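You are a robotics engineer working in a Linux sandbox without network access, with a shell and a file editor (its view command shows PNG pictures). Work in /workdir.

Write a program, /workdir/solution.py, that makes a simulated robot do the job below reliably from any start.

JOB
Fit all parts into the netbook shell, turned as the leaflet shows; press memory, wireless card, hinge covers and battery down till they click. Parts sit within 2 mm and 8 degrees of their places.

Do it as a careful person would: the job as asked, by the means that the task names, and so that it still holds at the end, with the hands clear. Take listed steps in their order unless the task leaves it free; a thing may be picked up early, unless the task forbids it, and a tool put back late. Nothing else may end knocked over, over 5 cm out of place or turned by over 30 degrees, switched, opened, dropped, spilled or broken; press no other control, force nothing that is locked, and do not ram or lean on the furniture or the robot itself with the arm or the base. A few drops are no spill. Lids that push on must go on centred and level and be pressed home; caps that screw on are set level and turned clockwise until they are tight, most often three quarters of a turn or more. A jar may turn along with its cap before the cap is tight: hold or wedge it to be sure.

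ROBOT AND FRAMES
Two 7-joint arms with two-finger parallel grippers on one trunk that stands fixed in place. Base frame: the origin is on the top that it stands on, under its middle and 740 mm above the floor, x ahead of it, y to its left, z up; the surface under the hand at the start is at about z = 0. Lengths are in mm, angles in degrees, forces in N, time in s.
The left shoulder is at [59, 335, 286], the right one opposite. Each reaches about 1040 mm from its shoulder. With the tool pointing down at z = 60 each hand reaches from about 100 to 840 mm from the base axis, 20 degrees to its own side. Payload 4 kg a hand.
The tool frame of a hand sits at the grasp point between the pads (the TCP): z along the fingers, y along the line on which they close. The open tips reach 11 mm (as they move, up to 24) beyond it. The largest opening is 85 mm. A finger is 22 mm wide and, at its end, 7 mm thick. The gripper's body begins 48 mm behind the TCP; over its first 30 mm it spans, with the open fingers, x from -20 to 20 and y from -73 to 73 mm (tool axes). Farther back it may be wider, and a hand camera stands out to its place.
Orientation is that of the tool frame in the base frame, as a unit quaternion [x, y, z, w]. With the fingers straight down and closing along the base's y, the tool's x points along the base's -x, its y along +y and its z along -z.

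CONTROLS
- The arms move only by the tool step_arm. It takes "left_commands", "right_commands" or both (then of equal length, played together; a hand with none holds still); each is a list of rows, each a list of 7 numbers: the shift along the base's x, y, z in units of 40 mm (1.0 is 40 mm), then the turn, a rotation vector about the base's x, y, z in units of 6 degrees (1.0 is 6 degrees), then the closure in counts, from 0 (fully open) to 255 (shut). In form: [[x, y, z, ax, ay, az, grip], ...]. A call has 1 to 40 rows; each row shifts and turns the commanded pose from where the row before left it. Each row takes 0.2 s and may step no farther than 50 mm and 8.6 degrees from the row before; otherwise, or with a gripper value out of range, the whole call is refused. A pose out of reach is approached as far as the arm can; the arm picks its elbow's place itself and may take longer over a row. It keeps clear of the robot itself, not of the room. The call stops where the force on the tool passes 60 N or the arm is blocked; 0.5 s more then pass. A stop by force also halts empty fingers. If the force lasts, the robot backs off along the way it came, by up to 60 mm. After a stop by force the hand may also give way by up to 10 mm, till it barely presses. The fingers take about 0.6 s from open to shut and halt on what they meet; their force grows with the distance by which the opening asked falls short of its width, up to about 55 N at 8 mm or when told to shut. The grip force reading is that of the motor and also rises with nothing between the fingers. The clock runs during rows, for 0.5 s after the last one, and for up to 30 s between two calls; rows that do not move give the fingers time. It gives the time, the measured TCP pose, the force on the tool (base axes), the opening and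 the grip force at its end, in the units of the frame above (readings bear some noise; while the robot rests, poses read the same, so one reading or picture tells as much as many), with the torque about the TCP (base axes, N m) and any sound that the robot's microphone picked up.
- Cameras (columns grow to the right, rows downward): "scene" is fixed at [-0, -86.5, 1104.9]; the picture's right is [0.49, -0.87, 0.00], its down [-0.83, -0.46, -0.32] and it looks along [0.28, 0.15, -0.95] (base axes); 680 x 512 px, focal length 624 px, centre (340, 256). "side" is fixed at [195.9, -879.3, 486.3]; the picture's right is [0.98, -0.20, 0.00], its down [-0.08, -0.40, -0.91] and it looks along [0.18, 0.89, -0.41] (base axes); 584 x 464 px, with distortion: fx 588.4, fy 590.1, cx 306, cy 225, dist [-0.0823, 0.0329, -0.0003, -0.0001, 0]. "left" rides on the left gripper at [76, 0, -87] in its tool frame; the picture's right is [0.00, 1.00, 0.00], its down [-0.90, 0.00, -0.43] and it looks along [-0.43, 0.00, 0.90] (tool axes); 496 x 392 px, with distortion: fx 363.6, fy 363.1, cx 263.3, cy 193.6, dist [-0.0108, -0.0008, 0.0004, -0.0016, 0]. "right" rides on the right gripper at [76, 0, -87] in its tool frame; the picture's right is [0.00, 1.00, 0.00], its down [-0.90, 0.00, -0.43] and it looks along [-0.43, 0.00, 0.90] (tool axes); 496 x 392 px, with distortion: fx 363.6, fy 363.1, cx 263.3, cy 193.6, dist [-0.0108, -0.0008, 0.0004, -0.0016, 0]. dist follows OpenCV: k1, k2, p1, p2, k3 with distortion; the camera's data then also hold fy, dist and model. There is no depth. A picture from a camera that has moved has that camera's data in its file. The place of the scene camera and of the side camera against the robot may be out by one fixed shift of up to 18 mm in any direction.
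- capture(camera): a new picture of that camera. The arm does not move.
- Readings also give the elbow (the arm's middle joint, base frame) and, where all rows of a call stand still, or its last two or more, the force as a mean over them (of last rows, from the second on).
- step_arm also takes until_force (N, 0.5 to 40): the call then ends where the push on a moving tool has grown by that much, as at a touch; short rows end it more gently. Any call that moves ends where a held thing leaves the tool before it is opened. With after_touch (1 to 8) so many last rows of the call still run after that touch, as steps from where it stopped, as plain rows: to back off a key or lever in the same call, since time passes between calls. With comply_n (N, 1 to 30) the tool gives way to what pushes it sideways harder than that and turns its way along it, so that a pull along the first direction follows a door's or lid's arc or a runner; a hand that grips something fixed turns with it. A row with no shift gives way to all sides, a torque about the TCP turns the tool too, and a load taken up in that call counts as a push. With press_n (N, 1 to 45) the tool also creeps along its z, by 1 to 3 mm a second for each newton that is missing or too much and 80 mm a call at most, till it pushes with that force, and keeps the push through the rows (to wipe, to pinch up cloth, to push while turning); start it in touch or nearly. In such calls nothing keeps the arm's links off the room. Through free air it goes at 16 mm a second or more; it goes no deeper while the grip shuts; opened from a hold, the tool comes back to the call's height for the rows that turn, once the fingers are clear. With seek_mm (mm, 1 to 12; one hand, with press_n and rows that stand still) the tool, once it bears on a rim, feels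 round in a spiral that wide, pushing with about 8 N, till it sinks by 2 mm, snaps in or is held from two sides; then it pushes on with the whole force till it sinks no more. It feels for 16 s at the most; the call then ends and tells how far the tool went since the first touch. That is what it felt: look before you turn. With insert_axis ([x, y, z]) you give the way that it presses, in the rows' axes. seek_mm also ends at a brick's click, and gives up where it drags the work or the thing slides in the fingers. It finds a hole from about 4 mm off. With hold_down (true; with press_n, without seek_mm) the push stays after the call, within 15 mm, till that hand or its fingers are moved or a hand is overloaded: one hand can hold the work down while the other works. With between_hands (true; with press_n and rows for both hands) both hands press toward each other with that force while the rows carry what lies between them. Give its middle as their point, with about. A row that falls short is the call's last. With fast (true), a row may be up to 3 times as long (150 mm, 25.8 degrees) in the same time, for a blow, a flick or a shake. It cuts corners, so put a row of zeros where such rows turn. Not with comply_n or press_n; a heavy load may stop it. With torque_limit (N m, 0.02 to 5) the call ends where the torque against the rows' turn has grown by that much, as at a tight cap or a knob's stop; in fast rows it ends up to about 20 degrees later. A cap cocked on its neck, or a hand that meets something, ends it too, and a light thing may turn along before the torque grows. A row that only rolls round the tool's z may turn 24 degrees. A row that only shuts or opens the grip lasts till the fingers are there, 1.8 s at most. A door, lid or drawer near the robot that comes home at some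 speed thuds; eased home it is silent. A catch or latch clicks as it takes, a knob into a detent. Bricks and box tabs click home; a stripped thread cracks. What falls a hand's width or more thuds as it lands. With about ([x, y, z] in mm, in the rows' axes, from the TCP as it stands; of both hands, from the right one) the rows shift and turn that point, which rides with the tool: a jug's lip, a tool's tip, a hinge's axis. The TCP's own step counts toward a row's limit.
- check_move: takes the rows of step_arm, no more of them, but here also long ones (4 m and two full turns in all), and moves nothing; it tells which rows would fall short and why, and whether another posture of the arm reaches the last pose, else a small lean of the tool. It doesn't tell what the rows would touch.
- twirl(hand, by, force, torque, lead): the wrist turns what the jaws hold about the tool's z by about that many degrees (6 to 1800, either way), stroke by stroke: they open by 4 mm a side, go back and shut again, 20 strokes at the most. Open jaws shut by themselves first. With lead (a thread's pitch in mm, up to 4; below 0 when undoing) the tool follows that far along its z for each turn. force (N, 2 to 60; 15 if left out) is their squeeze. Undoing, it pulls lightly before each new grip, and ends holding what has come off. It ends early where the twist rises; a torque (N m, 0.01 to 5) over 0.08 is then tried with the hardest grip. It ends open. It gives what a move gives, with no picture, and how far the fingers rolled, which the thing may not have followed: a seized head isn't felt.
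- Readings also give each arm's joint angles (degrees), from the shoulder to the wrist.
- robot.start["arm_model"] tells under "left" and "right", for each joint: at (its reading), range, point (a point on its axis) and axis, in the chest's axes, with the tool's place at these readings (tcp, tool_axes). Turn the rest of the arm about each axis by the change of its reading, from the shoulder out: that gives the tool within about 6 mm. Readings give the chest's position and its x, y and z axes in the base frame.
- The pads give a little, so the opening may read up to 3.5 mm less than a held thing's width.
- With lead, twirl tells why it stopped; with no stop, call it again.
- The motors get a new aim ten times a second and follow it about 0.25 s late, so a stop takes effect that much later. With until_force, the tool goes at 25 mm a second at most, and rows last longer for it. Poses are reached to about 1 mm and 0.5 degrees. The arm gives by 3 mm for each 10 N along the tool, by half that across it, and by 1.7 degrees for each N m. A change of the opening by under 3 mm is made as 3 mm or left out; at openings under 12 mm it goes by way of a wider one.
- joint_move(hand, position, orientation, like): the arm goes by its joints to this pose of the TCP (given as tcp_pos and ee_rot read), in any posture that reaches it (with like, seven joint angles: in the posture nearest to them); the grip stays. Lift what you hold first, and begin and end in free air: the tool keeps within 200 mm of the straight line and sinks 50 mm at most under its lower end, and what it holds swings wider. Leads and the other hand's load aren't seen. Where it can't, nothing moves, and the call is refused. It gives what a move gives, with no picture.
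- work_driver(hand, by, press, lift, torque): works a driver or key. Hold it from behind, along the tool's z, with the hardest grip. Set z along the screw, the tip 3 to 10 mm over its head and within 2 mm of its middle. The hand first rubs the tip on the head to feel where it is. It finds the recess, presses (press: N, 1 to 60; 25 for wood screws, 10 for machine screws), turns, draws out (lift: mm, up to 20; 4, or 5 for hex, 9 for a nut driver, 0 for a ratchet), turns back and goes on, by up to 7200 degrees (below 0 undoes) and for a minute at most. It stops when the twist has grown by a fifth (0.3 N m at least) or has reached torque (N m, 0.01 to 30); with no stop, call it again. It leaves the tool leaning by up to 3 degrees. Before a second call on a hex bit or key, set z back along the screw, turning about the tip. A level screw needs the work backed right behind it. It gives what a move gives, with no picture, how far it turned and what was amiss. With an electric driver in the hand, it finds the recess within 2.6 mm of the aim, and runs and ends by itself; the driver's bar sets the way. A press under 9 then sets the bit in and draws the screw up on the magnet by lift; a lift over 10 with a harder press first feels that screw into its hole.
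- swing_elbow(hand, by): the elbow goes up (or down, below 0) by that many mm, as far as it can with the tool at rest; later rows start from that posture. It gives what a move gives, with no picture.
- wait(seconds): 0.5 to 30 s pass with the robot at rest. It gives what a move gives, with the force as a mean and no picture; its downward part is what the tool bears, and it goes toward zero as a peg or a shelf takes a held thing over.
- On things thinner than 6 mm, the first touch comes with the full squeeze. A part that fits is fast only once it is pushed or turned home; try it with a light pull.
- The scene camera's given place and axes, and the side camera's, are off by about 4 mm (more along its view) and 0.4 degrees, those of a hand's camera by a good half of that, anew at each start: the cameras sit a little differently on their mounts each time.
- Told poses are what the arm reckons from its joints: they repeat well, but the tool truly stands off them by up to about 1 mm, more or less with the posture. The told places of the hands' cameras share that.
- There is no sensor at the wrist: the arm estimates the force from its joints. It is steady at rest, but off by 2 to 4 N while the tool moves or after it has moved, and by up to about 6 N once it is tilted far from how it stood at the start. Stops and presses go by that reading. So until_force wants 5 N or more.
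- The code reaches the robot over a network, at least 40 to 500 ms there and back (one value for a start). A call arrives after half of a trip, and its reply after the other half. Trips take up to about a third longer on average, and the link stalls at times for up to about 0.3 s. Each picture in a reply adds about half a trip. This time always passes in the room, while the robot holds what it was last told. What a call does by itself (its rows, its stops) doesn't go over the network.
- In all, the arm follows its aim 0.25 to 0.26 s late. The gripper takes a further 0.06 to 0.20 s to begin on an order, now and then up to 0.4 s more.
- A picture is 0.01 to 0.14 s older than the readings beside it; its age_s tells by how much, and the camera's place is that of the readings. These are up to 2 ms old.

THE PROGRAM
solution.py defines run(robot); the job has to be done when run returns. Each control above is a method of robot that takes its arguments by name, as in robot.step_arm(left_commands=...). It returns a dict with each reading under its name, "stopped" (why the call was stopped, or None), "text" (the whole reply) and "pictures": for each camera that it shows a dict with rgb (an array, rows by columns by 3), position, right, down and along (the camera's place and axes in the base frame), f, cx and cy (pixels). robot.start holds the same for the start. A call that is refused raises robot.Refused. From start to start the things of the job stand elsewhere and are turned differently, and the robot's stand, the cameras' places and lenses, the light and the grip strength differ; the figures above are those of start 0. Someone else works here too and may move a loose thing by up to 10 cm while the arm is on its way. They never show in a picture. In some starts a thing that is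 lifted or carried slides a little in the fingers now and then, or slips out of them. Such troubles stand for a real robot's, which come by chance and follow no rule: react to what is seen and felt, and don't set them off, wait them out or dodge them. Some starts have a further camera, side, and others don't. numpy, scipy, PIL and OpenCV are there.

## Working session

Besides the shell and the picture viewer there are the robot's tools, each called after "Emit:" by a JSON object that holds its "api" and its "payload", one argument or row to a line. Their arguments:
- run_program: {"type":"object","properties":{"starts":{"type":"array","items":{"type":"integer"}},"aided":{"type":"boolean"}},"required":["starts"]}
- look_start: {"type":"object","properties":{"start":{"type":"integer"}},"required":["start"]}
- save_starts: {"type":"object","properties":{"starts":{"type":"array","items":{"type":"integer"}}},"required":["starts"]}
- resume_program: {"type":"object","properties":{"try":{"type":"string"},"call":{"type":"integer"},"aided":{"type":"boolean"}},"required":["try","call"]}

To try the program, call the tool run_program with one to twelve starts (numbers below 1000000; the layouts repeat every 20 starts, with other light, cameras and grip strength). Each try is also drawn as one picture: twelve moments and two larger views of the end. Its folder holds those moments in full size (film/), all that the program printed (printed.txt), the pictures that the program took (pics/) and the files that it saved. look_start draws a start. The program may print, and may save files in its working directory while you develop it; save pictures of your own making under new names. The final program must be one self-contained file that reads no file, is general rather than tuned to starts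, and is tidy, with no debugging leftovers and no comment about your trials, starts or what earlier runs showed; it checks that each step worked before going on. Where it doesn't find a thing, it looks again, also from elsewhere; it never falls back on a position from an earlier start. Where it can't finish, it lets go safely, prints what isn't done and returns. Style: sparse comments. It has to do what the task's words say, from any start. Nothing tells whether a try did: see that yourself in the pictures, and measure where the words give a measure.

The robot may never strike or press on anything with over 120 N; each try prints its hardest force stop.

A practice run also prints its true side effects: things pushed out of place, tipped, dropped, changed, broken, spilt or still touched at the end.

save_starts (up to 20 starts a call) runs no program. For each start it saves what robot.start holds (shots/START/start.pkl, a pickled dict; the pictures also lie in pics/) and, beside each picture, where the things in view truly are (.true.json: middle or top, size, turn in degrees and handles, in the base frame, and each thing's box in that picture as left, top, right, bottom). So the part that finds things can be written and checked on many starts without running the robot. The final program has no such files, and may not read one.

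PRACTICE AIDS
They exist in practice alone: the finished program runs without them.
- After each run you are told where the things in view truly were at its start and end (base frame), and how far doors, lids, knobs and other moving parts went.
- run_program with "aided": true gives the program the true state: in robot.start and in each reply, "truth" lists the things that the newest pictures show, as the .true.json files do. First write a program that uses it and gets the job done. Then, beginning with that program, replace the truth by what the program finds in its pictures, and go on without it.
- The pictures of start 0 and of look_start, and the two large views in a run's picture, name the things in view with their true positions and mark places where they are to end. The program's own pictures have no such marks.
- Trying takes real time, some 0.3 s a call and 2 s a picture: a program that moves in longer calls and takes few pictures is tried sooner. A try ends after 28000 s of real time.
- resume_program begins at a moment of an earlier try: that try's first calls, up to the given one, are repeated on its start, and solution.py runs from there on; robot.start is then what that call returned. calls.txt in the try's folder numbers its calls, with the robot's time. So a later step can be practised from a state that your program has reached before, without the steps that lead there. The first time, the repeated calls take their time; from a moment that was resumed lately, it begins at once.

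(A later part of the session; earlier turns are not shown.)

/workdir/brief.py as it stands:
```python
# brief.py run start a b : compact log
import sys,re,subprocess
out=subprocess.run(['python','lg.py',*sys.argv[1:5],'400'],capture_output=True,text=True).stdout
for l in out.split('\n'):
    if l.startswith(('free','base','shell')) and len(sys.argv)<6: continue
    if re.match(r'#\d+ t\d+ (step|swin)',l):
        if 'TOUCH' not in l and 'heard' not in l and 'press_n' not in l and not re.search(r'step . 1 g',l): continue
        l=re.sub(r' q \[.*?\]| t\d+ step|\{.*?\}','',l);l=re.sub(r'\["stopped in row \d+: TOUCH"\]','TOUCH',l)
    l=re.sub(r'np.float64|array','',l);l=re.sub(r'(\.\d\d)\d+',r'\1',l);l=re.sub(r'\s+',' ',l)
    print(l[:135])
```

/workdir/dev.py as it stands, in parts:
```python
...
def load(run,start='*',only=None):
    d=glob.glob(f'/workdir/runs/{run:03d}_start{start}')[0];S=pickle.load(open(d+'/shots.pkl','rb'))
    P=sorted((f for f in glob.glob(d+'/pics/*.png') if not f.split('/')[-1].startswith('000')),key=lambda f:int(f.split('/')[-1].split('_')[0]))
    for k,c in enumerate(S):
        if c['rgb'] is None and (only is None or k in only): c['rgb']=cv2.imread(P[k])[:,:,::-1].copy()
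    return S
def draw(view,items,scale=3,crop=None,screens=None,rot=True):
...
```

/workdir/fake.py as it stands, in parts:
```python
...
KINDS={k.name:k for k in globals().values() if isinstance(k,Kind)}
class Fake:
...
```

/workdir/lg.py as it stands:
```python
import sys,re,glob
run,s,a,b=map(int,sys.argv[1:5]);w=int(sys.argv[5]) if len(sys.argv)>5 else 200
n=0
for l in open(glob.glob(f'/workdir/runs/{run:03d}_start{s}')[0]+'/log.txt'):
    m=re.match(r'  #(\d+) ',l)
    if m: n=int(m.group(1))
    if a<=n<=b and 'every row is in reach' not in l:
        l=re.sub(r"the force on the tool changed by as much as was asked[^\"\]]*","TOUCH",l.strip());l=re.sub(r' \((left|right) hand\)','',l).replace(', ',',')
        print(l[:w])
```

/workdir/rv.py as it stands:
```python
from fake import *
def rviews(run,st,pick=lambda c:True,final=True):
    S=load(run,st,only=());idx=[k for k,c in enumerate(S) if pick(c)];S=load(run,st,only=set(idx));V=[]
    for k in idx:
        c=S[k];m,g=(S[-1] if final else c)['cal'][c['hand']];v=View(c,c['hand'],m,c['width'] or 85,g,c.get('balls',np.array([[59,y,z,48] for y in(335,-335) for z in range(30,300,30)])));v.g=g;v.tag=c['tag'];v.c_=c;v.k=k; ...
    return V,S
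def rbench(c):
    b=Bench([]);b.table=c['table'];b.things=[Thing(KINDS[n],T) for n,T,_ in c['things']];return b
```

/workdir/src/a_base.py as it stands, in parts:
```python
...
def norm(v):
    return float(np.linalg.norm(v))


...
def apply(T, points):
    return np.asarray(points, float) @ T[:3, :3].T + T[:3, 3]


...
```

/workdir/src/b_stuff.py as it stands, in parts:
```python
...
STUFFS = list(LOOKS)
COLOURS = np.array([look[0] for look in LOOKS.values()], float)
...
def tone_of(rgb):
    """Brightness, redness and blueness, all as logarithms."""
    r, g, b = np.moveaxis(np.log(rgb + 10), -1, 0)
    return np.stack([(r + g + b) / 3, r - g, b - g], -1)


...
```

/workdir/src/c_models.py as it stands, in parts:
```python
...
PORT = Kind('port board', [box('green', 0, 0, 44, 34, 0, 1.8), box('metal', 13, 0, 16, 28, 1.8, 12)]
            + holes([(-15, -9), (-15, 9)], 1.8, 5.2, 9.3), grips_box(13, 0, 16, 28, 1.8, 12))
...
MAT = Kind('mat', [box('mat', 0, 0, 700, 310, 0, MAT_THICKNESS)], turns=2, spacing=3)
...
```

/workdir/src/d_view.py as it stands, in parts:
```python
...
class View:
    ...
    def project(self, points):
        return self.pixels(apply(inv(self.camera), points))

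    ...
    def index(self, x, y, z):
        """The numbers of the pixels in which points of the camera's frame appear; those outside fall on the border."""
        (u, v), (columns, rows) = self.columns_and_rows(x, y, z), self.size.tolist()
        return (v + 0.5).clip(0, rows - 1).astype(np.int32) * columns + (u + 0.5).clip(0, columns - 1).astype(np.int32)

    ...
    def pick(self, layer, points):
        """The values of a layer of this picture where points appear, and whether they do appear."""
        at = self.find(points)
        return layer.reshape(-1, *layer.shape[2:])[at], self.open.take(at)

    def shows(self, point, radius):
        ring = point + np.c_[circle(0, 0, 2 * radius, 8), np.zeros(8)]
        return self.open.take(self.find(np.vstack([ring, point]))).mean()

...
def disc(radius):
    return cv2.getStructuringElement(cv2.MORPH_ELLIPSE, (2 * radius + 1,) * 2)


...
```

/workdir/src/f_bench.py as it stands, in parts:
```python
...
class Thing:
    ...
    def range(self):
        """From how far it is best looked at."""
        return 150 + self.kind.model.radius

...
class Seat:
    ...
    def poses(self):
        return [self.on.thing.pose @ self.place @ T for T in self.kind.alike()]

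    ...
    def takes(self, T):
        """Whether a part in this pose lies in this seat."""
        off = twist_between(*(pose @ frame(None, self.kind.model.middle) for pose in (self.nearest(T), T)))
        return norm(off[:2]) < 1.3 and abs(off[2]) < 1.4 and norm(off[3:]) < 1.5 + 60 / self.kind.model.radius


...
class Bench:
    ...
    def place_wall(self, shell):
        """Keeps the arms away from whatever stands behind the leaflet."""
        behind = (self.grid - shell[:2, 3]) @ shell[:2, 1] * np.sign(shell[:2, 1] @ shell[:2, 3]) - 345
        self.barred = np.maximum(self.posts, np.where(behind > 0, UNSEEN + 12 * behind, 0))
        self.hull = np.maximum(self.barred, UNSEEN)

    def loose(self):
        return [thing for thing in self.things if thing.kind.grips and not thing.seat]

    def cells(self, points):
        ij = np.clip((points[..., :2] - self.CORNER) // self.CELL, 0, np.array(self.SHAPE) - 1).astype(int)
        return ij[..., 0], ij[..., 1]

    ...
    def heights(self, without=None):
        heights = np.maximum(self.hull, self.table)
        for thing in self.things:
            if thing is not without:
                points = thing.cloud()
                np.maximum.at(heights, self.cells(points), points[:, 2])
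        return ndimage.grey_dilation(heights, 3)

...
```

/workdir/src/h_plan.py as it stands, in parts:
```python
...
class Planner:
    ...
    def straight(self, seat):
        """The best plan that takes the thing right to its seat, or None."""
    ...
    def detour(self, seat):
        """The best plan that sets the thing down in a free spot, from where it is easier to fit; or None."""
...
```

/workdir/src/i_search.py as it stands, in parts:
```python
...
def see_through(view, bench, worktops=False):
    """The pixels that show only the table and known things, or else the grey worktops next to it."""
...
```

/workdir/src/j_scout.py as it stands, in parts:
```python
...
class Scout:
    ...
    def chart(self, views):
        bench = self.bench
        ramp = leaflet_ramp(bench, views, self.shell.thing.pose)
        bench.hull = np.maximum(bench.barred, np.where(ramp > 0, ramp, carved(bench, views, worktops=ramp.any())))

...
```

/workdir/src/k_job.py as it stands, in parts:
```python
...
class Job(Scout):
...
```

View /workdir/v/a.png

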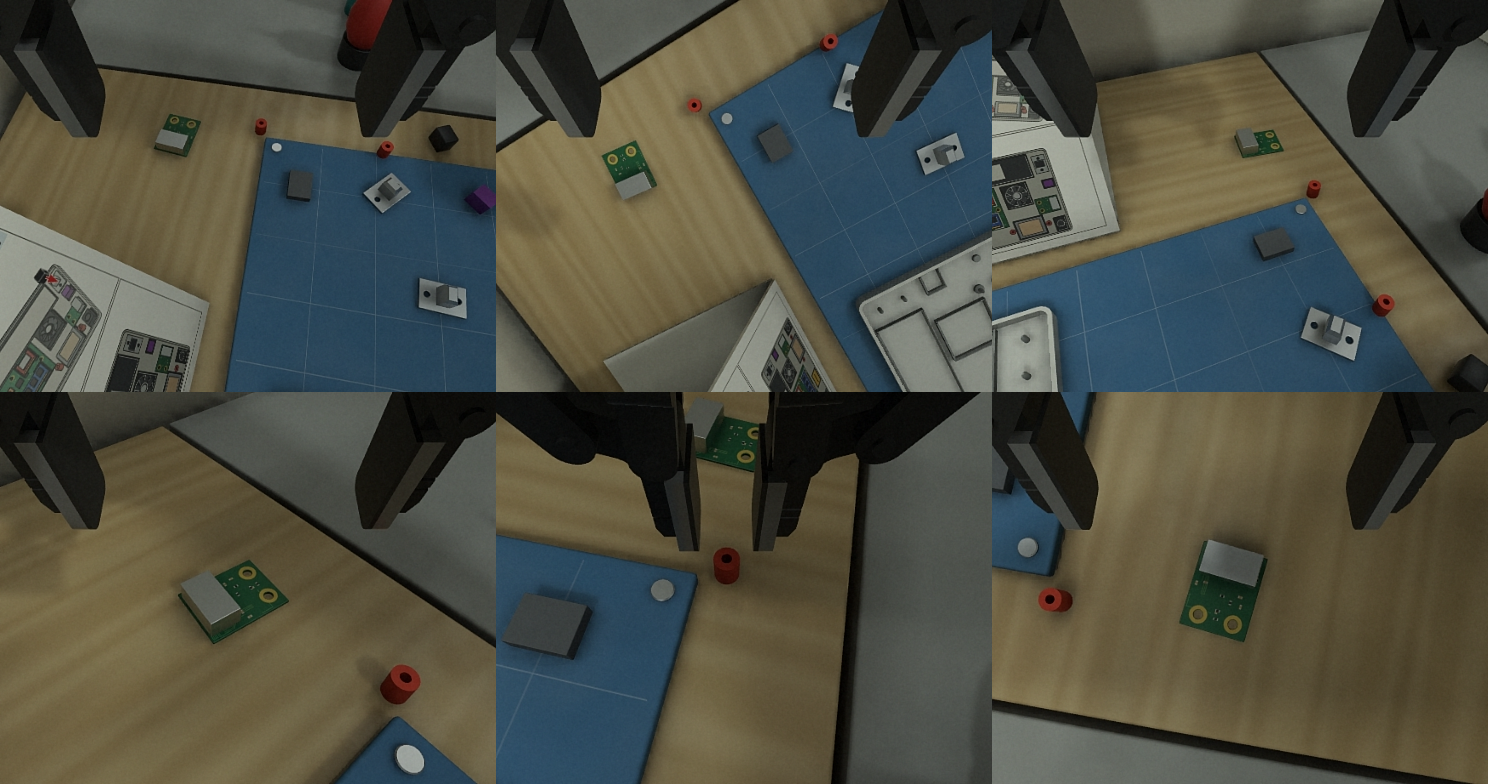

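```bash
cd /workdir && cat src/i_search.py
```

```text
# ---------------------------------------------------------------- finding parts

class Sighting:
    """A guess at a thing, with how well its colours and its edges agree with the pictures."""

    def __init__(self, kind, pose, edges, views, gap):
        self.kind, self.pose, self.edges, self.views = kind, pose, edges, views
        rest, fall = kind.resting(pose[2, :3])
        self.oddness = 0.04 * (fall > 0.5) + 0.05 * (rest[2] < 0.9) + 0.03 * np.clip(gap - 2.5, 0, 5) * (kind.model.size[2] > 7)
        self.middle = apply(self.pose, kind.model.middle)
        self.judge()

    def judge(self):
        model = self.kind.model
        gained, area = colour_match(model, self.pose[None], self.views, 1500)
        self.colours = gained[0] / max(area[0], 1.0)
        spill = []
        for view in self.views:
            wide = max(4, round(4 * view.f[0] / norm(self.middle - view.camera[:3, 3])))
            at = np.flatnonzero(view.silhouette(model, self.pose, wide) & ~view.silhouette(model, self.pose, 1) & view.open)
            spill += list(np.maximum(view.news(self.kind.stuff, at), 0))
        self.spill = np.mean(spill or [0])
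        self.quality = self.colours + self.edges - 1.5 * self.spill - self.oddness
        self.merit = (self.quality - 0.4 * (len(self.views) < 2)) * (area[0] / len(self.views)) ** 0.2


def colour_match(model, poses, views, most):
    """Per pose: the area in which the model accounts for the pictures better than what is known, and its whole area."""
    step = max(1, len(model.skin) // most)
    points = np.c_[model.skin, np.ones(len(model.skin))][::step].T.astype(np.float32)
    faces = (model.normals * model.areas[:, None] * step)[::step].T.astype(np.float32)
    gained, area = np.zeros(len(poses)), np.zeros(len(poses))
    for view in views:
        A = (inv(view.camera) @ poses).astype(np.float32)
        to_eye = -unit(np.einsum('njk,nj->nk', A[:, :3, :3], A[:, :3, 3])).astype(np.float32)
        at = view.index(*(A[:, k] @ points for k in range(3)))
        weight = np.maximum(to_eye @ faces, 0) * view.open.take(at)
        gained += (weight * view.news(model.skin_stuffs[::step], at)).sum(1)
        area += weight.sum(1)
    return gained, area


def poses_from(kind, states, table):
    """A state is x, y, the lowest corner's height, the yaw, the tilt about x and y, and the number of the rest."""
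    model = kind.model
    rests = np.array([turn_onto(rest, UP) for rest in kind.rests])[states[:, 6].astype(int)]
    tilts, yaws = (Rotation.from_rotvec(v, degrees=True) for v in (states[:, [4, 5, 5]] * [1, 1, 0], np.outer(states[:, 3], UP)))
    poses = np.tile(np.eye(4), (len(states), 1, 1))
    poses[:, :3, :3] = R = (tilts * yaws).as_matrix() @ rests
    poses[:, :2, 3] = states[:, :2] - (R @ model.middle)[:, :2]
    poses[:, 2, 3] = table + states[:, 2] - (R[:, 2] @ model.corners.T).min(1)
    return poses


def rough_poses(kind, spot, spread, views, table, rng):
    """Poses near spot whose colours match well: half of them lying flat, half tilted, on each of the kind's rests."""
    n, kept, tries = 500, 6, 14
    tilt = 16 if kind.model.radius < 45 else 7
    groups = np.array(list(itertools.product(range(len(kind.rests)), (0, 1))))
    rest, tilted = np.repeat(groups, n, 0).T
    N = len(rest)
    states = np.c_[rng.normal(spot[:2], spread, (N, 2)), rng.choice([0, 8, 8, 15], N), rng.uniform(0, 360, N),
                   rng.normal(0, tilt, (N, 2)) * tilted[:, None], rest]
    scores = colour_match(kind.model, poses_from(kind, states, table), views, 120)[0]
    best = (np.argsort(-scores.reshape(-1, n))[:, :kept] + n * np.arange(len(groups))[:, None]).ravel()
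    states, tilted = states[best], tilted[best]
    for scale in np.geomspace(1, 0.1, 11):
        steps = rng.normal(0, scale, (len(states), tries, 7)) * [spread / 2 + 1, spread / 2 + 1, 4, 14, tilt / 2, tilt / 2, 0]
        steps *= rng.random(steps.shape) < 0.6
        steps[:, :, 4:6] *= tilted[:, None, None]
        steps[:, 0] = 0
        trials = states[:, None] + steps
        trials[..., 2] = np.clip(trials[..., 2], 0, 32)
        trials[..., 4:6] = np.clip(trials[..., 4:6], -40, 40)
        scores = colour_match(kind.model, poses_from(kind, trials.reshape(-1, 7), table), views, 260)[0].reshape(-1, tries)
        states, scores = trials[np.arange(len(states)), scores.argmax(1)], scores.max(1)
    poses, found = poses_from(kind, states, table), []
    leading = (scores.reshape(-1, kept) == scores.reshape(-1, kept).max(1, keepdims=True)).ravel()
    for k in np.lexsort([-scores, ~leading]):
        if scores[k] > 0.7 * scores.max() and not any(
                tilted[k] == t and kind.apart(poses[k], T) < 2.5 + kind.model.radius / 12 for T, t in found):
            found.append((poses[k], tilted[k]))
    return found


def best_views(views, spot, radius, most=4):
    """The views that show spot best, from sides that differ."""
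    shown = {view: view.shows(spot, radius) for view in views}
    left, chosen = [view for view in views if shown[view] > 0.5], []

    def cost(view):
        way = spot - view.camera[:3, 3]
        alike = [max(0.0, 1 - norm(unit(way) - unit(spot - other.camera[:3, 3])) / 0.4) for other in chosen]
        return norm(way) / 300 + 2 * unit(way)[2] + sum(alike) - 4 * shown[view]

    while left and len(chosen) < most:
        chosen.append(min(left, key=cost))
        left.remove(chosen[-1])
    return chosen


def sightings(bench, kind, spot, spread, views, most, guesses=()):
    """The likely poses of a thing of this kind near spot, best first."""
    fits = []
    for T, tilted in [(T, True) for T in guesses] + rough_poses(kind, spot, spread, views, bench.table, bench.rng)[:most]:
        slack = stiffness_in(T, apply(T, kind.model.middle), (3, 3, 3, *[8 if tilted else 0.02] * 2, 8))
        fits.append(fit_edges(kind.model, T, views, (5, 3, 1.5, 1)[kind.model.radius < 30:], slack, bench.screens(kind, T)))
    length = max([1] + [fit.count for fit in fits])
    found = [Sighting(kind, fit.pose, 0.3 + (fit.score - 0.3) * fit.count / length, views, bench.gap_under(kind, fit.pose))
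             for fit in fits]
    return sorted(found, key=lambda sighting: -sighting.quality)


def contrast(kind, pose, views):
    """How plainly the views show a block's signs if it has this pose, or None if none of them faces a camera."""
    found = []
    for sign, view in itertools.product(kind.signs, views):
        dark, light = apply(pose, sign.dark), apply(pose, sign.light)
        facing = unit(view.camera[:3, 3] - dark[0]) @ pose[:3, :3] @ sign.normal
        if facing > 0.33 and view.open.take(view.find(light)).all():
            dark, light = (sample(view.image, view.project(points)[None]).mean() for points in (dark, light))
            found.append((math.log((light + 5) / (dark + 5)), facing ** 2))
    return np.average([value for value, _ in found], weights=[weight for _, weight in found]) if found else None


def likely_spots(bench, kind, views, count):
    """Places where the views show unaccounted colours in about the amounts that this kind has."""
    model = kind.model
    areas = np.bincount(model.skin_stuffs, model.areas * np.maximum(model.normals[:, 2], 0))
    stuffs = np.flatnonzero(areas > 0.04 * areas.sum())
    points = np.dstack([bench.grid, np.full(bench.SHAPE, bench.table + 6 + 0.7 * model.high[2])])
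    news, seen = np.zeros((len(stuffs) + 1, *bench.SHAPE)), np.zeros(bench.SHAPE)
    for view in views:
        at = view.find(points)
        shown = view.open.take(at)
        weight = unit(points[shown] - view.camera[:3, 3])[:, 2] ** 6
        news[:, shown] += weight * np.vstack([np.maximum(view.news(stuffs[:, None], at[shown]), 0), view.known.take(at[shown])])
        seen[shown] += weight
    news /= seen + 0.2
    side = 2 * round(max(model.size[:2]) / 2 / bench.CELL) + 1
    inner, outer = (ndimage.uniform_filter(news, (1, n, n)) * (n * bench.CELL) ** 2 for n in (side, side + 6))
    clear = (outer - inner)[-1] / (((side + 6) ** 2 - side ** 2) * bench.CELL ** 2)
    score = np.minimum(inner[:-1], areas[stuffs, None, None]).sum(0) / areas[stuffs].sum() * clear ** 2
    score = ndimage.uniform_filter(score, max(1, side // 3))
    spots = []
    while len(spots) < count and score.max() > 0.03:
        spots.append(points[np.unravel_index(score.argmax(), score.shape)])
        score[np.linalg.norm(points - spots[-1], axis=-1) < 0.8 * model.radius + 9] = 0
    return spots


def detect(bench, wanted, views):
    """Adds to the bench as many of the wanted kinds as the views show, the big ones first."""
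    wanted = list(wanted)
    for least in (60, 25, 0):
        kinds = list(dict.fromkeys(kind for kind in wanted if kind.model.radius > least))
        if not kinds:
            continue
        for view in views:
            view.account(bench.things)
        found = []
        for kind in kinds:
            for spot in likely_spots(bench, kind, views, wanted.count(kind) + 4):
                chosen = best_views(views, spot, 0.8 * kind.model.radius + 5)
                if chosen:
                    found += sightings(bench, kind, spot, 3 + kind.model.radius / 7, chosen, 6)[:1]
        while found:
            best = max(found, key=lambda sighting: sighting.merit)
            found.remove(best)
            good = best.kind in wanted and best.quality > 0.6 and best.colours > 0.15 and sum(
                kind is best.kind and norm(spot - best.middle) < 15 for kind, spot in bench.mistaken) < 2
            note('  seen' if good else '  not' if best.colours > 0.1 else None, best.kind.name, best.middle, 'c%.2f e%.2f s%.2f q%.2f' % (best.colours, best.edges, best.spill, best.quality), len(best.views))
            if good:
                wanted.remove(best.kind)
                bench.things.append(Thing(best.kind, best.pose))
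                rivals = [s for s in found if norm(s.middle - best.middle) < s.kind.model.radius + best.kind.model.radius]
                for view in {view for rival in rivals for view in rival.views}:
                    view.account(bench.things)
                for rival in rivals:
                    rival.judge()
        wanted = [kind for kind in wanted if kind not in kinds]


# ---------------------------------------------------------------- finding out where the room is free

def see_through(view, bench, worktops=False):
    """The pixels that show only the table and known things, or else the grey worktops next to it."""
    view.account(bench.things)
    strange = view.known < 0.72
    per_mm = view.f[0] / (view.camera[2, 3] - bench.table)
    if worktops:
        grey = (cv2.medianBlur(LIKENESS[STUFFS.index('worktop')][view.code], 5) > 0.6).astype(np.uint8)
        strange &= cv2.morphologyEx(grey, cv2.MORPH_OPEN, disc(round(12 * per_mm))) == 0
    for thing in bench.things:
        if thing.kind is not MAT:
            strange &= ~view.silhouette(thing.kind.model, thing.pose, round(2.5 * per_mm))
    strange = cv2.morphologyEx(strange.astype(np.uint8), cv2.MORPH_OPEN, disc(round(3.2 * per_mm)))
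    return (cv2.morphologyEx(strange, cv2.MORPH_CLOSE, disc(5)) == 0) & view.open


def carved(bench, views, reach=700, worktops=False):
    """Per cell: the height up to which something unknown may stand on it."""
    ground = bench.ground(bench.grid).ravel()
    places, hull = bench.grid.reshape(-1, 2), np.full(ground.shape, UNSEEN)
    for view in views:
        clear = see_through(view, bench, worktops)
        cells = np.flatnonzero(np.linalg.norm(places - view.camera[:2, 3], axis=1) < reach)
        for level in np.r_[0:40:4, 40:UNSEEN:12]:
            cells = cells[hull[cells] > ground[cells] + level]
            free = cells[clear.take(view.find(np.c_[places[cells], ground[cells] + level]))]
            hull[free] = ground[free] + level if level else bench.table
    return hull.reshape(bench.SHAPE)


def leaflet_ramp(bench, views, shell):
    """The heights of the leaflet that leans back behind the shell, or 0; views from the side would look under it."""
    def foot(x, y):
        return (np.abs(x) < 210) & (y > 0) & (y < 30), (np.abs(x) < 245) & (y > -25) & (y < 30) & ((y < 0) | (np.abs(x) > 220))

    strange = mosaic(bench, views, 0.0, lambda view: 1.0 - 2.0 * see_through(view, bench))
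    strange[np.linalg.norm(bench.grid - apply(shell, [0, 200, 0])[:2], axis=-1) > 400] = 0
    score, guess = best_match(bench, strange, foot, yaw_of(shell) + np.arange(-16, 17, 2))
    if score < 1.0:
        return np.zeros(bench.SHAPE)
    fit = fit_edges(LEAFLET, guess, views, (8, 4, 2), (8, 8, 0.1, 1, 0.1, 3), own_fingers)
    note('leaflet', score, fit.score, twist_between(shell, guess)[[0, 1, 5]], twist_between(shell, fit.pose))
    x, y = np.moveaxis((bench.grid - fit.pose[:2, 3]) @ fit.pose[:2, :2], -1, 0)
    return np.where((np.abs(x) < LEAFLET.high[0] + 5) & (y > -6) & (y < 300), np.clip(8 + 2.1 * y, 5, UNSEEN), 0)
```

```bash
cd /workdir && export OMP_NUM_THREADS=1 OPENBLAS_NUM_THREADS=1 && cat > m21.py <<'EOF'
from rv import *
def rjob(run,st,k):
    """job with the hull charted from the survey, things as at picture k"""
    V,S=rviews(run,st,lambda c:c['tag'] in('first','over','survey','calib') and not any(s for _,_,s in c['things']))
    first=next(c for c in S if c['tag'].startswith('inspect'))
    r=Fake(st%20);j=Job(r);b=j.bench;b.table=first['table'];b.things=[Thing(KINDS[n],T) for n,T,_ in first['things']];j.shell.thing=b.things[0]
    b.place_wall(b.things[0].pose);j.chart(V)
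    b.things=[Thing(KINDS[n],T) for n,T,_ in S[k]['things']];j.shell.thing=b.things[0]
    for t,(n,T,s) in zip(b.things,S[k]['things']):
        if s:
            seat=min((x for x in j.seats if x.kind is t.kind and not x.thing and x.on.thing),key=lambda x:norm(x.poses()[0][:3,3]-T[:3,3]),default=None)
            if seat: seat.thing,t.seat=t,seat
    return j,V,S
def hullpic(b,name='v/a.png'):
    h=b.heights();im=cv2.applyColorMap((np.clip(h/285,0,1)**.4*255).astype(np.uint8),cv2.COLORMAP_TURBO)[80:280,110:370][::-1,::-1]
    cv2.imwrite(name,cv2.resize(im,None,fx=4,fy=4,interpolation=cv2.INTER_NEAREST))
if __name__=='__main__':
    j,V,S=rjob(15,13,76);b=j.bench;hullpic(b)
    th=next(t for t in b.loose() if t.kind is PORT);seat=next(s for s in j.seats if s.kind is PORT)
    p=Planner(b,j.hands,th,collections.Counter());print(p.straight(seat),p.detour(seat),len(list(p.takes(42))))
    print(b.heights(th)[b.cells(th.middle)],b.hull[b.cells(th.middle)])
    V2,_=rviews(15,13,lambda c:c['n']==334);v=V2[0];cv2.imwrite('v/b.png',draw(v,[(MAT.model,b.things[1].pose)],2))
EOF
python m21.py
```

```text
None None 18
0.0 0.0
```

View /workdir/v/a.png

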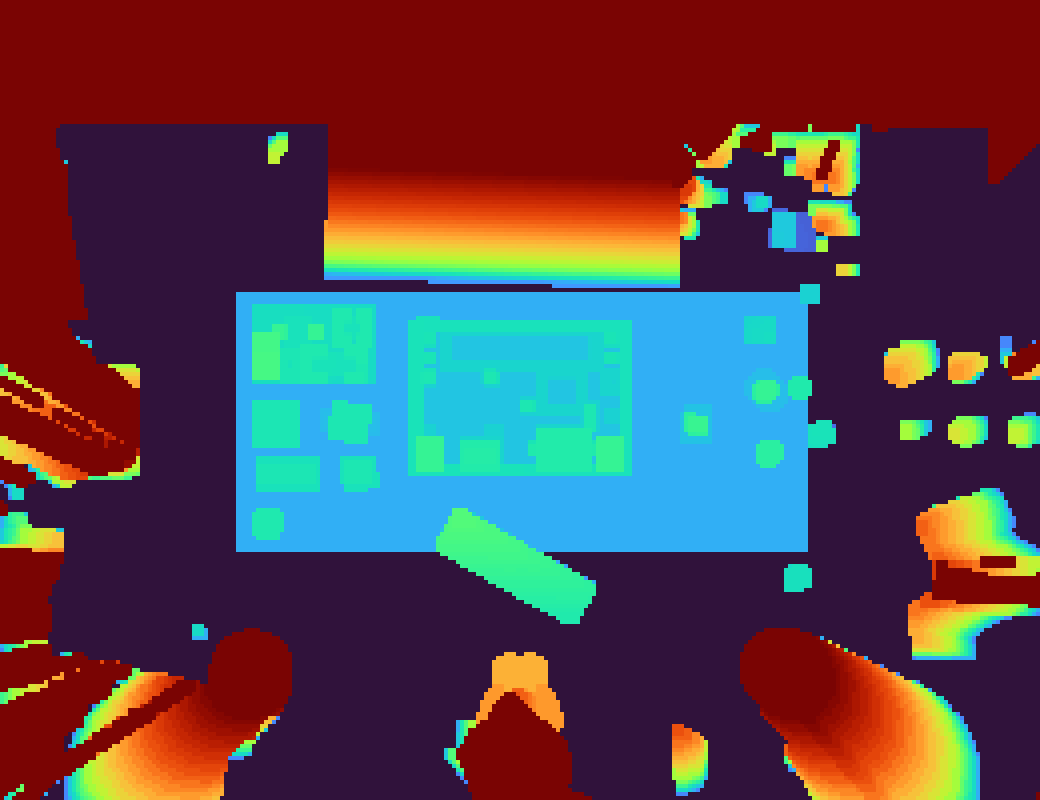

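View /workdir/v/b.png

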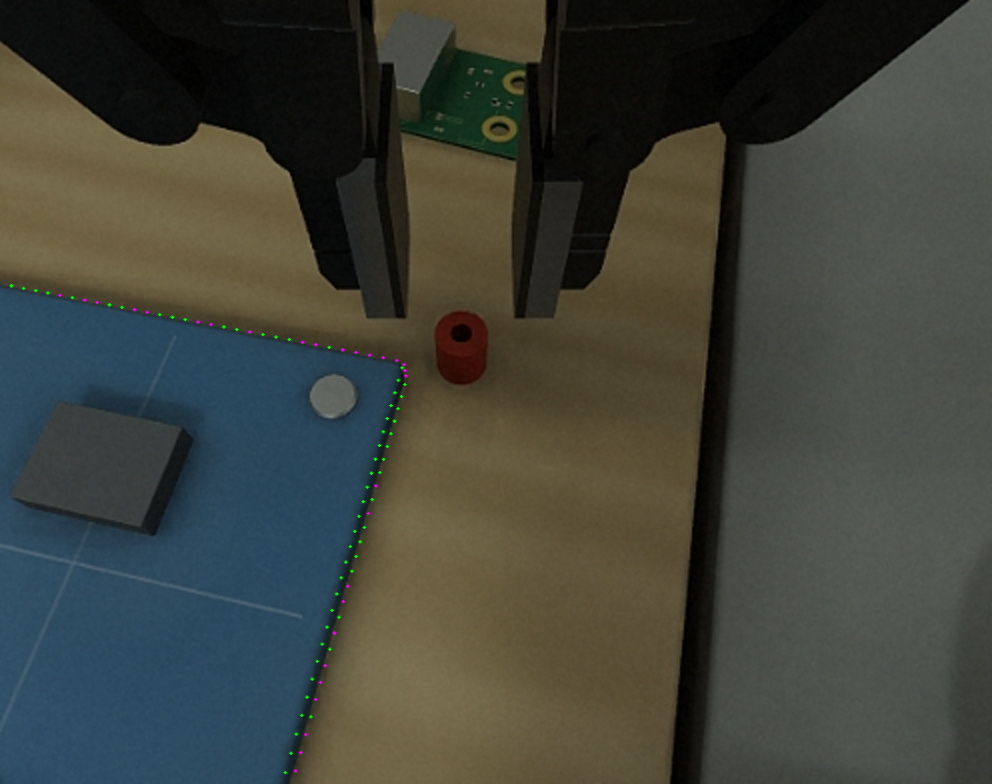

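```bash
cd /workdir && export OMP_NUM_THREADS=1 OPENBLAS_NUM_THREADS=1 && cat > m22.py <<'EOF'
from m21 import *
j,V,S=rjob(15,13,76);b=j.bench
V2,_=rviews(15,13,lambda c:c['n'] in(273,276,279))
p=np.array([660,-350,0.]);ims=[]
for v in [v for v in V if v.shows(p,20)>.5][:5]+V2:
    m=see_through(v,b,True);im=np.clip(v.image[:,:,::-1],0,255).astype(np.uint8);e=cv2.morphologyEx(m.astype(np.uint8),cv2.MORPH_GRADIENT,disc(1))>0;im[e]=(0,0,255);ims.append(cv2.rotate(im,cv2.ROTATE_180))
    uv=v.project(p[None])[0].round().astype(int);print(v.k,v.image[uv[1]-5:uv[1]+5,uv[0]-5:uv[0]+5].mean((0,1)),v.known[uv[1],uv[0]],v.g)
ims=(ims+ims)[:8] if len(ims)<8 else ims
cv2.imwrite('v/a.png',np.vstack([np.hstack(ims[:4]),np.hstack(ims[4:8])]))
EOF
python m22.py
```

```text
1 [178.74 144.62  97.14] 0.6729907 [1.74 1.6  1.6 ]
10 [210.41 174.25 120.76] 0.8875901 [1.74 1.6  1.6 ]
21 [222.11 192.81 136.54] 0.9695206 [1.23 1.18 1.12]
71 [160.98 131.62  89.76] 0.8019767 [1.74 1.6  1.6 ]
72 [235.7  195.49 135.89] 0.8902841 [1.74 1.6  1.6 ]
73 [197.74 161.63 108.36] 0.732843 [1.74 1.6  1.6 ]
```

View /workdir/v/a.png

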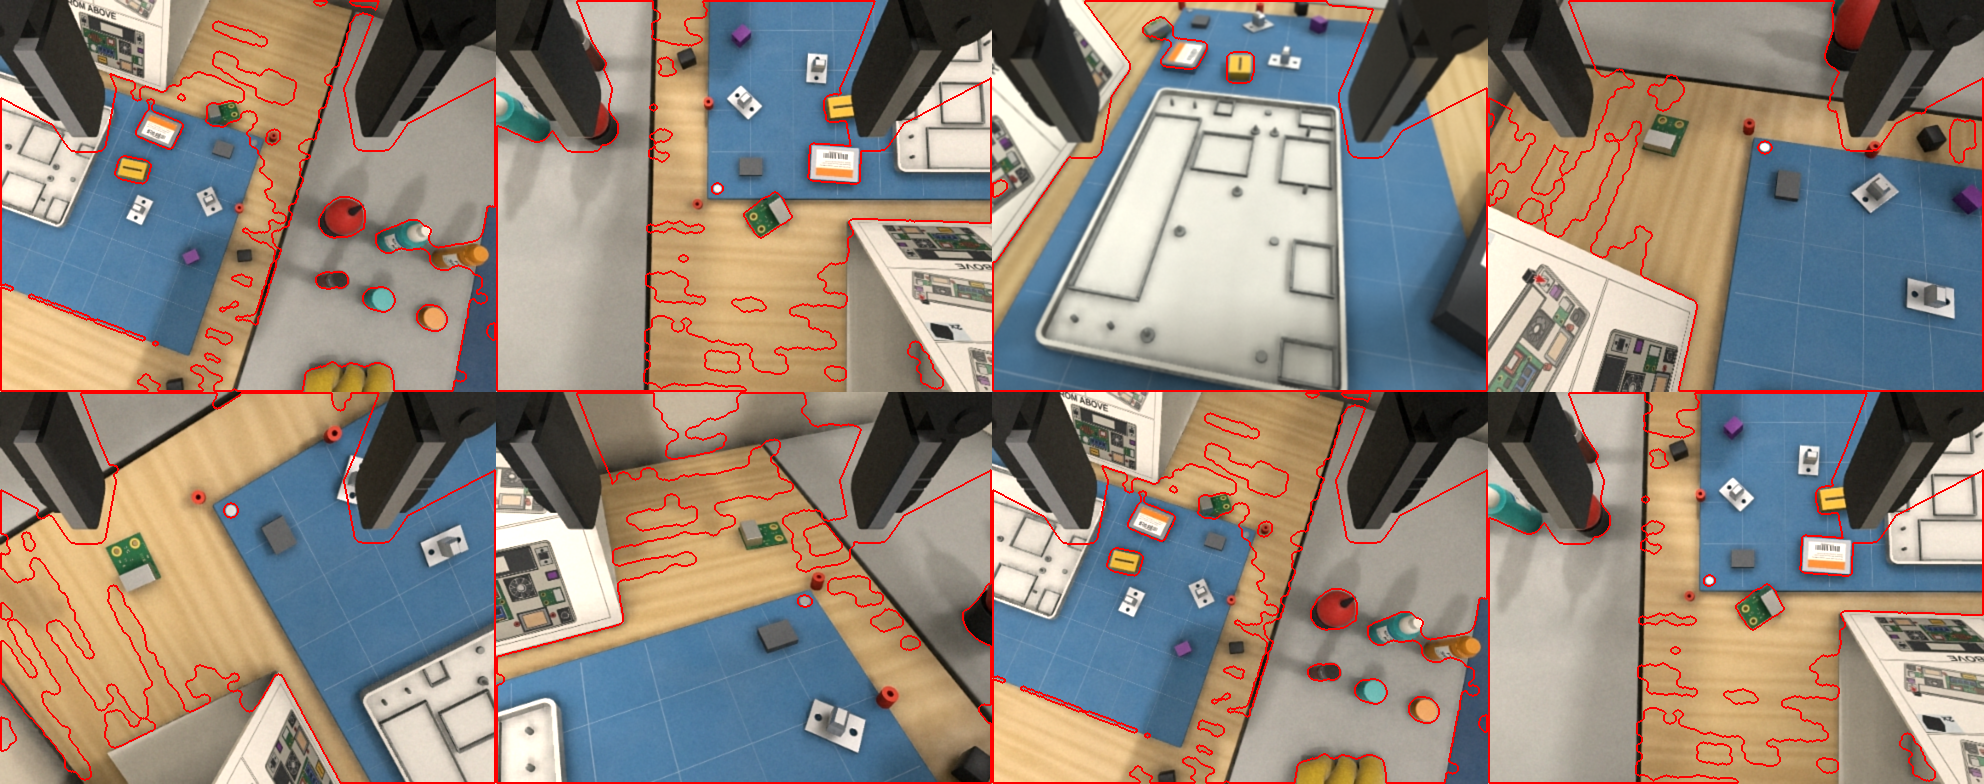

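```bash
cd /workdir && export OMP_NUM_THREADS=1 OPENBLAS_NUM_THREADS=1 && cat > m23.py <<'EOF'
from rv import *
rows=[]
for run,sts in((14,(0,2,4,6)),(15,(1,3,5,7,8,9,10,11,12,13,14,15))):
  for st in sts:
    V,S=rviews(run,st,lambda c:c['tag'] in('over','survey','calib') and not any(s for _,_,s in c['things']))
    first=next(c for c in S if c['tag'].startswith('inspect'));b=rbench(first);mat=b.things[1].pose;sh=b.things[0].pose
    g=np.array([[x,y,0] for x in range(-390,391,6) for y in range(-220,221,6)],float)
    wood=apply(mat,g[(np.abs(g[:,0])>360)|(np.abs(g[:,1])>165)]);fl=apply(sh,[[x,y,3] for x in range(-100,0,4) for y in range(-35,15,4)]+[[x,y,3] for x in range(-80,80,4) for y in range(50,78,4)])
    for h in('left','right'):
        own=[v for v in V if v.side==h];out=[]
        for P in(wood,fl):
            c=np.vstack([(lambda val,ok:val[ok])(*v.pick(v.image,P)) for v in own])
            if P is wood: c=c[(c[:,0]>1.2*c[:,2])&(c[:,0]>c[:,1])]
            out.append(np.median(c,0))
        t=tone_of(np.array(out));print(st,h[0],own[0].g,out[0].round(),out[1].round(),t[0,1:],t[1,1:]);rows.append(np.r_[t[0],t[1],own[0].g])
print(tone_of(COLOURS[[STUFFS.index('wood'),STUFFS.index('white'),STUFFS.index('mat')]]));rows=np.array(rows);print(rows.mean(0),rows.std(0))
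EOF
python m23.py
```

```text
0 l [1.01 1.01 1.  ] [180. 156. 113.] [223. 220. 209.] [ 0.14 -0.3 ] [ 0.01 -0.05]
0 r [1.12 1.12 1.12] [185. 159. 115.] [229. 224. 212.] [ 0.14 -0.31] [ 0.02 -0.06]
2 l [0.91 0.9  0.89] [182. 158. 115.] [227. 225. 214.] [ 0.13 -0.3 ] [ 0.01 -0.05]
2 r [0.9  0.88 0.87] [181. 158. 116.] [223. 219. 211.] [ 0.13 -0.28] [ 0.01 -0.04]
4 l [1.03 1.03 1.06] [184. 161. 116.] [229. 228. 217.] [ 0.12 -0.3 ] [ 0.   -0.05]
4 r [1.03 1.02 1.05] [183. 159. 114.] [231. 230. 219.] [ 0.13 -0.31] [ 0.   -0.05]
6 l [0.91 0.91 0.93] [186. 162. 121.] [222. 220. 212.] [ 0.13 -0.27] [ 0.01 -0.03]
6 r [0.87 0.88 0.89] [192. 167. 125.] [222. 221. 216.] [ 0.14 -0.27] [ 0.   -0.02]
1 l [1.04 1.05 1.11] [179. 155. 112.] [194. 191. 181.] [ 0.14 -0.3 ] [ 0.01 -0.05]
1 r [1.12 1.13 1.2 ] [178. 154. 111.] [226. 223. 212.] [ 0.14 -0.3 ] [ 0.01 -0.05]
3 l [0.95 0.97 1.  ] [183. 158. 115.] [225. 223. 214.] [ 0.14 -0.29] [ 0.01 -0.04]
3 r [0.94 0.96 0.97] [178. 155. 113.] [218. 218. 207.] [ 0.13 -0.3 ] [ 0.   -0.05]
5 l [1.06 1.07 1.05] [186. 161. 116.] [221. 218. 207.] [ 0.14 -0.3 ] [ 0.01 -0.05]
5 r [1.03 1.02 0.98] [184. 158. 116.] [220. 216. 205.] [ 0.14 -0.29] [ 0.02 -0.05]
7 l [1.03 1.12 1.16] [192. 169. 120.] [238. 238. 224.] [ 0.12 -0.32] [-0.   -0.06]
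7 r [1.21 1.32 1.38] [205. 179. 126.] [240. 239. 226.] [ 0.13 -0.33] [ 0.   -0.06]
8 l [0.97 0.95 0.92] [184. 159. 118.] [224. 220. 210.] [ 0.14 -0.28] [ 0.02 -0.05]
8 r [1.12 1.06 1.01] [185. 157. 116.] [228. 221. 210.] [ 0.15 -0.29] [ 0.03 -0.05]
9 l [1.12 1.09 1.03] [188. 161. 119.] [228. 223. 211.] [ 0.14 -0.28] [ 0.02 -0.05]
9 r [1.07 1.   0.89] [185. 159. 118.] [227. 222. 210.] [ 0.14 -0.28] [ 0.02 -0.05]
10 l [1.25 1.24 1.19] [191. 164. 119.] [234. 230. 217.] [ 0.14 -0.3 ] [ 0.02 -0.06]
10 r [1.09 1.08 1.05] [198. 171. 124.] [245. 241. 228.] [ 0.14 -0.3 ] [ 0.02 -0.05]
11 l [0.91 0.92 0.95] [174. 151. 111.] [212. 213. 207.] [ 0.13 -0.29] [-0.   -0.02]
11 r [0.99 1.01 1.05] [181. 157. 115.] [219. 219. 212.] [ 0.13 -0.29] [ 0.   -0.03]
12 l [0.96 1.05 1.08] [177. 155. 113.] [220. 221. 211.] [ 0.12 -0.29] [-0.   -0.04]
12 r [1.1  1.11 1.12] [179. 154. 110.] [219. 216. 204.] [ 0.14 -0.31] [ 0.01 -0.05]
13 l [1.23 1.18 1.12] [192. 166. 119.] [230. 228. 214.] [ 0.14 -0.31] [ 0.01 -0.06]
13 r [1.74 1.6  1.6 ] [193. 160. 113.] [241. 229. 213.] [ 0.18 -0.32] [ 0.05 -0.07]
14 l [0.95 1.04 1.09] [188. 165. 122.] [222. 225. 217.] [ 0.12 -0.28] [-0.01 -0.03]
14 r [0.82 0.85 0.89] [181. 159. 117.] [209. 217. 211.] [ 0.12 -0.29] [-0.03 -0.03]
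15 l [1.47 1.27 1.2 ] [200. 169. 122.] [234. 225. 214.] [ 0.16 -0.3 ] [ 0.04 -0.05]
15 r [1.14 1.11 1.09] [192. 165. 119.] [229. 225. 213.] [ 0.14 -0.31] [ 0.02 -0.06]
[[ 5.1   0.12 -0.26]
 [ 5.37  0.   -0.04]
 [ 4.76 -0.36  0.22]]
[ 5.09  0.14 -0.3   5.44  0.01 -0.05  1.07  1.06  1.06] [0.03 0.01 0.01 0.04 0.01 0.01 0.18 0.15 0.15]
```

```bash
cd /workdir && export OMP_NUM_THREADS=1 OPENBLAS_NUM_THREADS=1 && grep -h "study coin" runs/01[45]_start*/log.txt | cut -c1-140 | sed 's/array//;s/  */ /g'; grep -n -B4 "study coin" runs/015_start11/log.txt | grep pic | awk '{print $4}' | tr '\n' ' '; cat at.py; cat runs/015_start11/printed.txt | head; python - <<'EOF'
import json,glob
for f in glob.glob('/workdir/shots/11/*.true.json')+glob.glob('/workdir/shots/11/pics/*scene*.true.json'):
    d=json.load(open(f));print(f,[ (t.get('name'),t.get('middle') or t.get('top')) for t in (d if isinstance(d,list) else d.get('things',[])) if 'coin' in t.get('name','')])
EOF
```

```text
study coin cell 3 ('coin cell', ([195.93, 314.35, 17.25]), 0, 'c0.71 e0.65 q1.35')
study coin cell 3 ('coin cell', ([321.1 , 90.94, 21.69]), 10, 'c0.08 e0.64 q0.66')
study coin cell 3 ('coin cell', ([316.97, 96.72, 22.08]), 0, 'c0.16 e0.61 q0.74')
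study coin cell 3 ('coin cell', ([196.34, 314.98, 16.32]), 0, 'c0.73 e0.64 q1.37')
study coin cell 3 ('coin cell', ([313.81, 79.37, 20.75]), 9, 'c0.13 e0.64 q0.71')
study coin cell 3 ('coin cell', ([313.34, 76.9 , 18.63]), 0, 'c0.07 e0.70 q0.75')
study coin cell 3 ('coin cell', ([246.55, 265.56, 17.65]), 0, 'c0.76 e0.59 q1.34')
study coin cell 3 ('coin cell', ([373.53, 40.56, 21.16]), 9, 'c0.16 e0.69 q0.78')
study coin cell 3 ('coin cell', ([371.18, 36.75, 19. ]), 0, 'c0.14 e0.71 q0.79')
study coin cell 3 ('coin cell', ([246.3 , 215.64, 17.57]), 0, 'c0.74 e0.66 q1.39')
study coin cell 3 ('coin cell', ([374.28, -8.56, 21.97]), 10, 'c0.21 e0.65 q0.79')
study coin cell 3 ('coin cell', ([376.27, -10.55, 21.18]), 8, 'c0.24 e0.65 q0.80')
study coin cell 3 ('coin cell', ([375.48, -13.09, 19.32]), 2, 'c0.10 e0.78 q0.83')
study coin cell 3 ('coin cell', ([ 198.24, -133.59, 17.66]), 0, 'c0.76 e0.81 q1.57')
study coin cell 3 ('coin cell', ([246.19, 265. , 16.9 ]), 0, 'c0.82 e0.75 q1.56')
study coin cell 3 ('coin cell', ([244.65, 263.88, 17.31]), 9, 'c0.82 e0.65 q1.43')
study coin cell 3 ('coin cell', ([238.93, 262.77, 13.19]), 0, 'c0.13 e0.27 q0.32')
study coin cell 3 ('coin cell', ([237.07, 265.38, 15.56]), 28, 'c0.34 e0.54 q0.71')
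study coin cell 3 ('coin cell', ([304.09, 247.93, 11.07]), 21, 'c0.70 e0.17 q0.50')
study coin cell 3 ('coin cell', ([307.45, 150. , 11.82]), 24, 'c0.36 e0.17 q0.48')
study coin cell 3 ('coin cell', ([304.42, 231.03, 12.28]), 14, 'c0.67 e0.18 q0.51')
study coin cell 3 ('coin cell', ([306.73, 148.87, 9.42]), 30, 'c0.42 e0.18 q0.54')
study coin cell 3 ('coin cell', ([305.27, 248.77, 9.6 ]), 22, 'c0.66 e0.17 q0.48')
study coin cell 3 ('coin cell', ([303.84, 231.45, 11.44]), 17, 'c0.71 e0.16 q0.49')
study coin cell 3 ('coin cell', ([195.13, 314.93, 16.96]), 0, 'c0.78 e0.80 q1.51')
study coin cell 3 ('coin cell', ([245.69, 314.5 , 16.73]), 2, 'c0.59 e0.83 q1.38')
study coin cell 3 ('coin cell', ([247.03, 264.6 , 16.78]), 0, 'c0.83 e0.82 q1.63')
study coin cell 3 ('coin cell', ([245.87, 64.38, 17.23]), 0, 'c0.74 e0.67 q1.40')
study coin cell 3 ('coin cell', ([246.17, 315.28, 17.2 ]), 0, 'c0.72 e0.74 q1.45')
study coin cell 3 ('coin cell', ([246.61, 315.28, 17.71]), 0, 'c0.68 e0.78 q1.46')
study coin cell 3 ('coin cell', ([196.83, 215.62, 18.13]), 0, 'c0.73 e0.82 q1.54')
study coin cell 3 ('coin cell', ([196.19, 314.39, 16.57]), 0, 'c0.77 e0.78 q1.54')
study coin cell 3 ('coin cell', ([246.99, 314.96, 16.96]), 0, 'c0.71 e0.79 q1.49')
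118 119 122 123 129 335 336 341 342 347 348 353 354 372 378 # at.py run start x y z radius pics... : crops round a point, with the things as known after the picture
from ih import *
def crops(run,st,P,R,ks,name=None,size=240):
    ims=[];S=load(run,st,only=set(ks))
    for k in ks:
        c=S[k];m,g=c['cal'][c['hand']];v=View(c,c['hand'],m,c['width'] or 85,g)
        p=v.project(P);r=R*v.f[0]/norm(P-v.camera[:3,3]);f=size/2/r;A=np.array([[f,0,size/2-f*p[0]],[0,f,size/2-f*p[1]]])
        im=cv2.warpAffine(np.ascontiguousarray(v.rgb[:,:,::-1]),A,(size,size),flags=cv2.INTER_CUBIC)
        if name:
            later=next((d for d in S[k:] if d['tag']!=c['tag']),c) if c['tag'].startswith(('inspect','near')) else c
            Ts=[v.tool@c['hold'][0][1]] if c['hold'] and c['hold'][0][0]==name else [T for n,T,_ in later['things'] if n==name]
            for T in Ts:
                for uv in Outline(v,KINDS[name].model,T,3,own_fingers(v),most=3000).uv: cv2.circle(im,tuple((A@[*uv,1]).round().astype(int)),1,(255,0,255),-1)
        im=cv2.rotate(im,cv2.ROTATE_180);cv2.putText(im,f'{k} {c["tag"][:8]}',(3,14),0,.5,(0,255,255),1);ims.append(im)
    return ims
if __name__=='__main__':
    a=sys.argv;sheet(crops(int(a[1]),int(a[2]),np.array(a[3:6],float),float(a[6]),[int(k) for k in a[8:]],a[7] if a[7]!='-' else None),5)
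['coin cell not fitted']
/workdir/shots/11/pics/000_scene.true.json [('coin cell', None)]
```

```bash
cd /workdir && export OMP_NUM_THREADS=1 OPENBLAS_NUM_THREADS=1 && python at.py 15 11 241 264 15 28 "coin cell" 117 118 119 120 121 122 123 124 125 126 127 128 129 130 131; python brief.py 15 11 440 500 | head -50
```

```text
#442 pic 108 left inspect main board
#445 pic 109 left inspect main board
#448 pic 110 left inspect main board
study main board 3 ('main board',([471.75,266.51, 20.22]),8,'c0.67 e0.45 q1.08')
touch up fan s0.51 n727 [-0.14 -0.07 0.39 -0.02 -0.01 0.09]
PLAN main board ('left',32,(3.2),34.8,4.0,0.0,'seat',([ 3. ,-24. , 25.66]),8,0)
#452 pic 111 left pregrasp
touch up main board s0.43 n2000 [-0.07 0.08 0.15 0. -0. -0.01]
touch up main board s0.41 n500 [-0.26 0.14 -0.13 -0.01 0.01 0.01]
at grasp [ 0.06 0.23 0.27 0.13 0.32 -0.09]
#457 l 1 g175 [496.3,267.7,37.6] F [-0.2,-0.9,-0.1] w 34.6 40.8
#458 l 1 g175 [496.3,267.7,37.6] F [-0.4,-1.1,-0.2] w 34.6 40.9
#462 pic 112 left carry
in hand s0.39 n500 [ 0.03 0.01 0.06 -0.11 0.15 -0.04]
#464 pic 113 left hover
in hand s0.38 n500 [ 0.03 -0. 0.08 -0.09 0.21 0. ]
off [-0.84 -0.34 -0.41] [0.99 0.42 0.64]
#466 pic 114 left hover
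in hand s0.37 n500 [ 0.03 0. 0.08 -0.09 0.19 -0.01]
off [-0.21 -0.02 -0.38] [0.3 0.07 0.81]
down -0.92 [-0.24 0.44 -0.93] [-1.1 -0.2 0.1]
#468 l 1 g175 [371.6,-0.5,39.3] F [-1.1,-0.6,-0.6] w 34.6 40.5
#469 l 1 g141 [371.7,-0.6,39.4] F [-0.9,-0.5,0.0] w 37.6 0.0
#470 l 1 g141 [371.7,-0.6,39.3] F [-0.9,-0.6,0.0] w 37.6 0.1
#474 pic 115 left check main board
#477 pic 116 left check main board
sits main board s0.47 n1000 [ 0.31 0.45 -0.27 -0.02 -0. -0.05]
==== FILL coin cell
#482 pic 117 right inspect coin cell
#485 pic 118 right inspect coin cell
#488 pic 119 right inspect coin cell
study coin cell 3 ('coin cell',([244.65,263.88, 17.31]),9,'c0.82 e0.65 q1.43')
touch up memory module s0.52 n1092 [ 1.52 -1.48 1.63 -0.09 -0.02 -0.25]
PLAN coin cell ('right',480,(3.6),24,4.0,(1.6),'seat',([ 0. , 0. ,24.43]),9,0)
#493 pic 120 right pregrasp
touch up coin cell s0.62 n192 [ 0.11 -0.06 -0.23 -0.02 -0.04 -0.21]
touch up coin cell s0.71 n48 [ 0.27 0. -0.08 -0.01 -0.01 -0.07]
at grasp [ 0.36 -0.23 0.42 0.16 -0.13 0.08]
#498 r 1 g208 [246.4,263.6,40.7] F [-1.8,0.9,2.0] w 15.8 1.2
#499 r 1 g208 [246.5,263.4,40.8] F [-2.0,0.6,1.9] w 15.8 1.2
#500 r 1 g160 [247.5,262.1,39.2] F [-0.3,1.8,-0.7] w 32.0 0.1
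```

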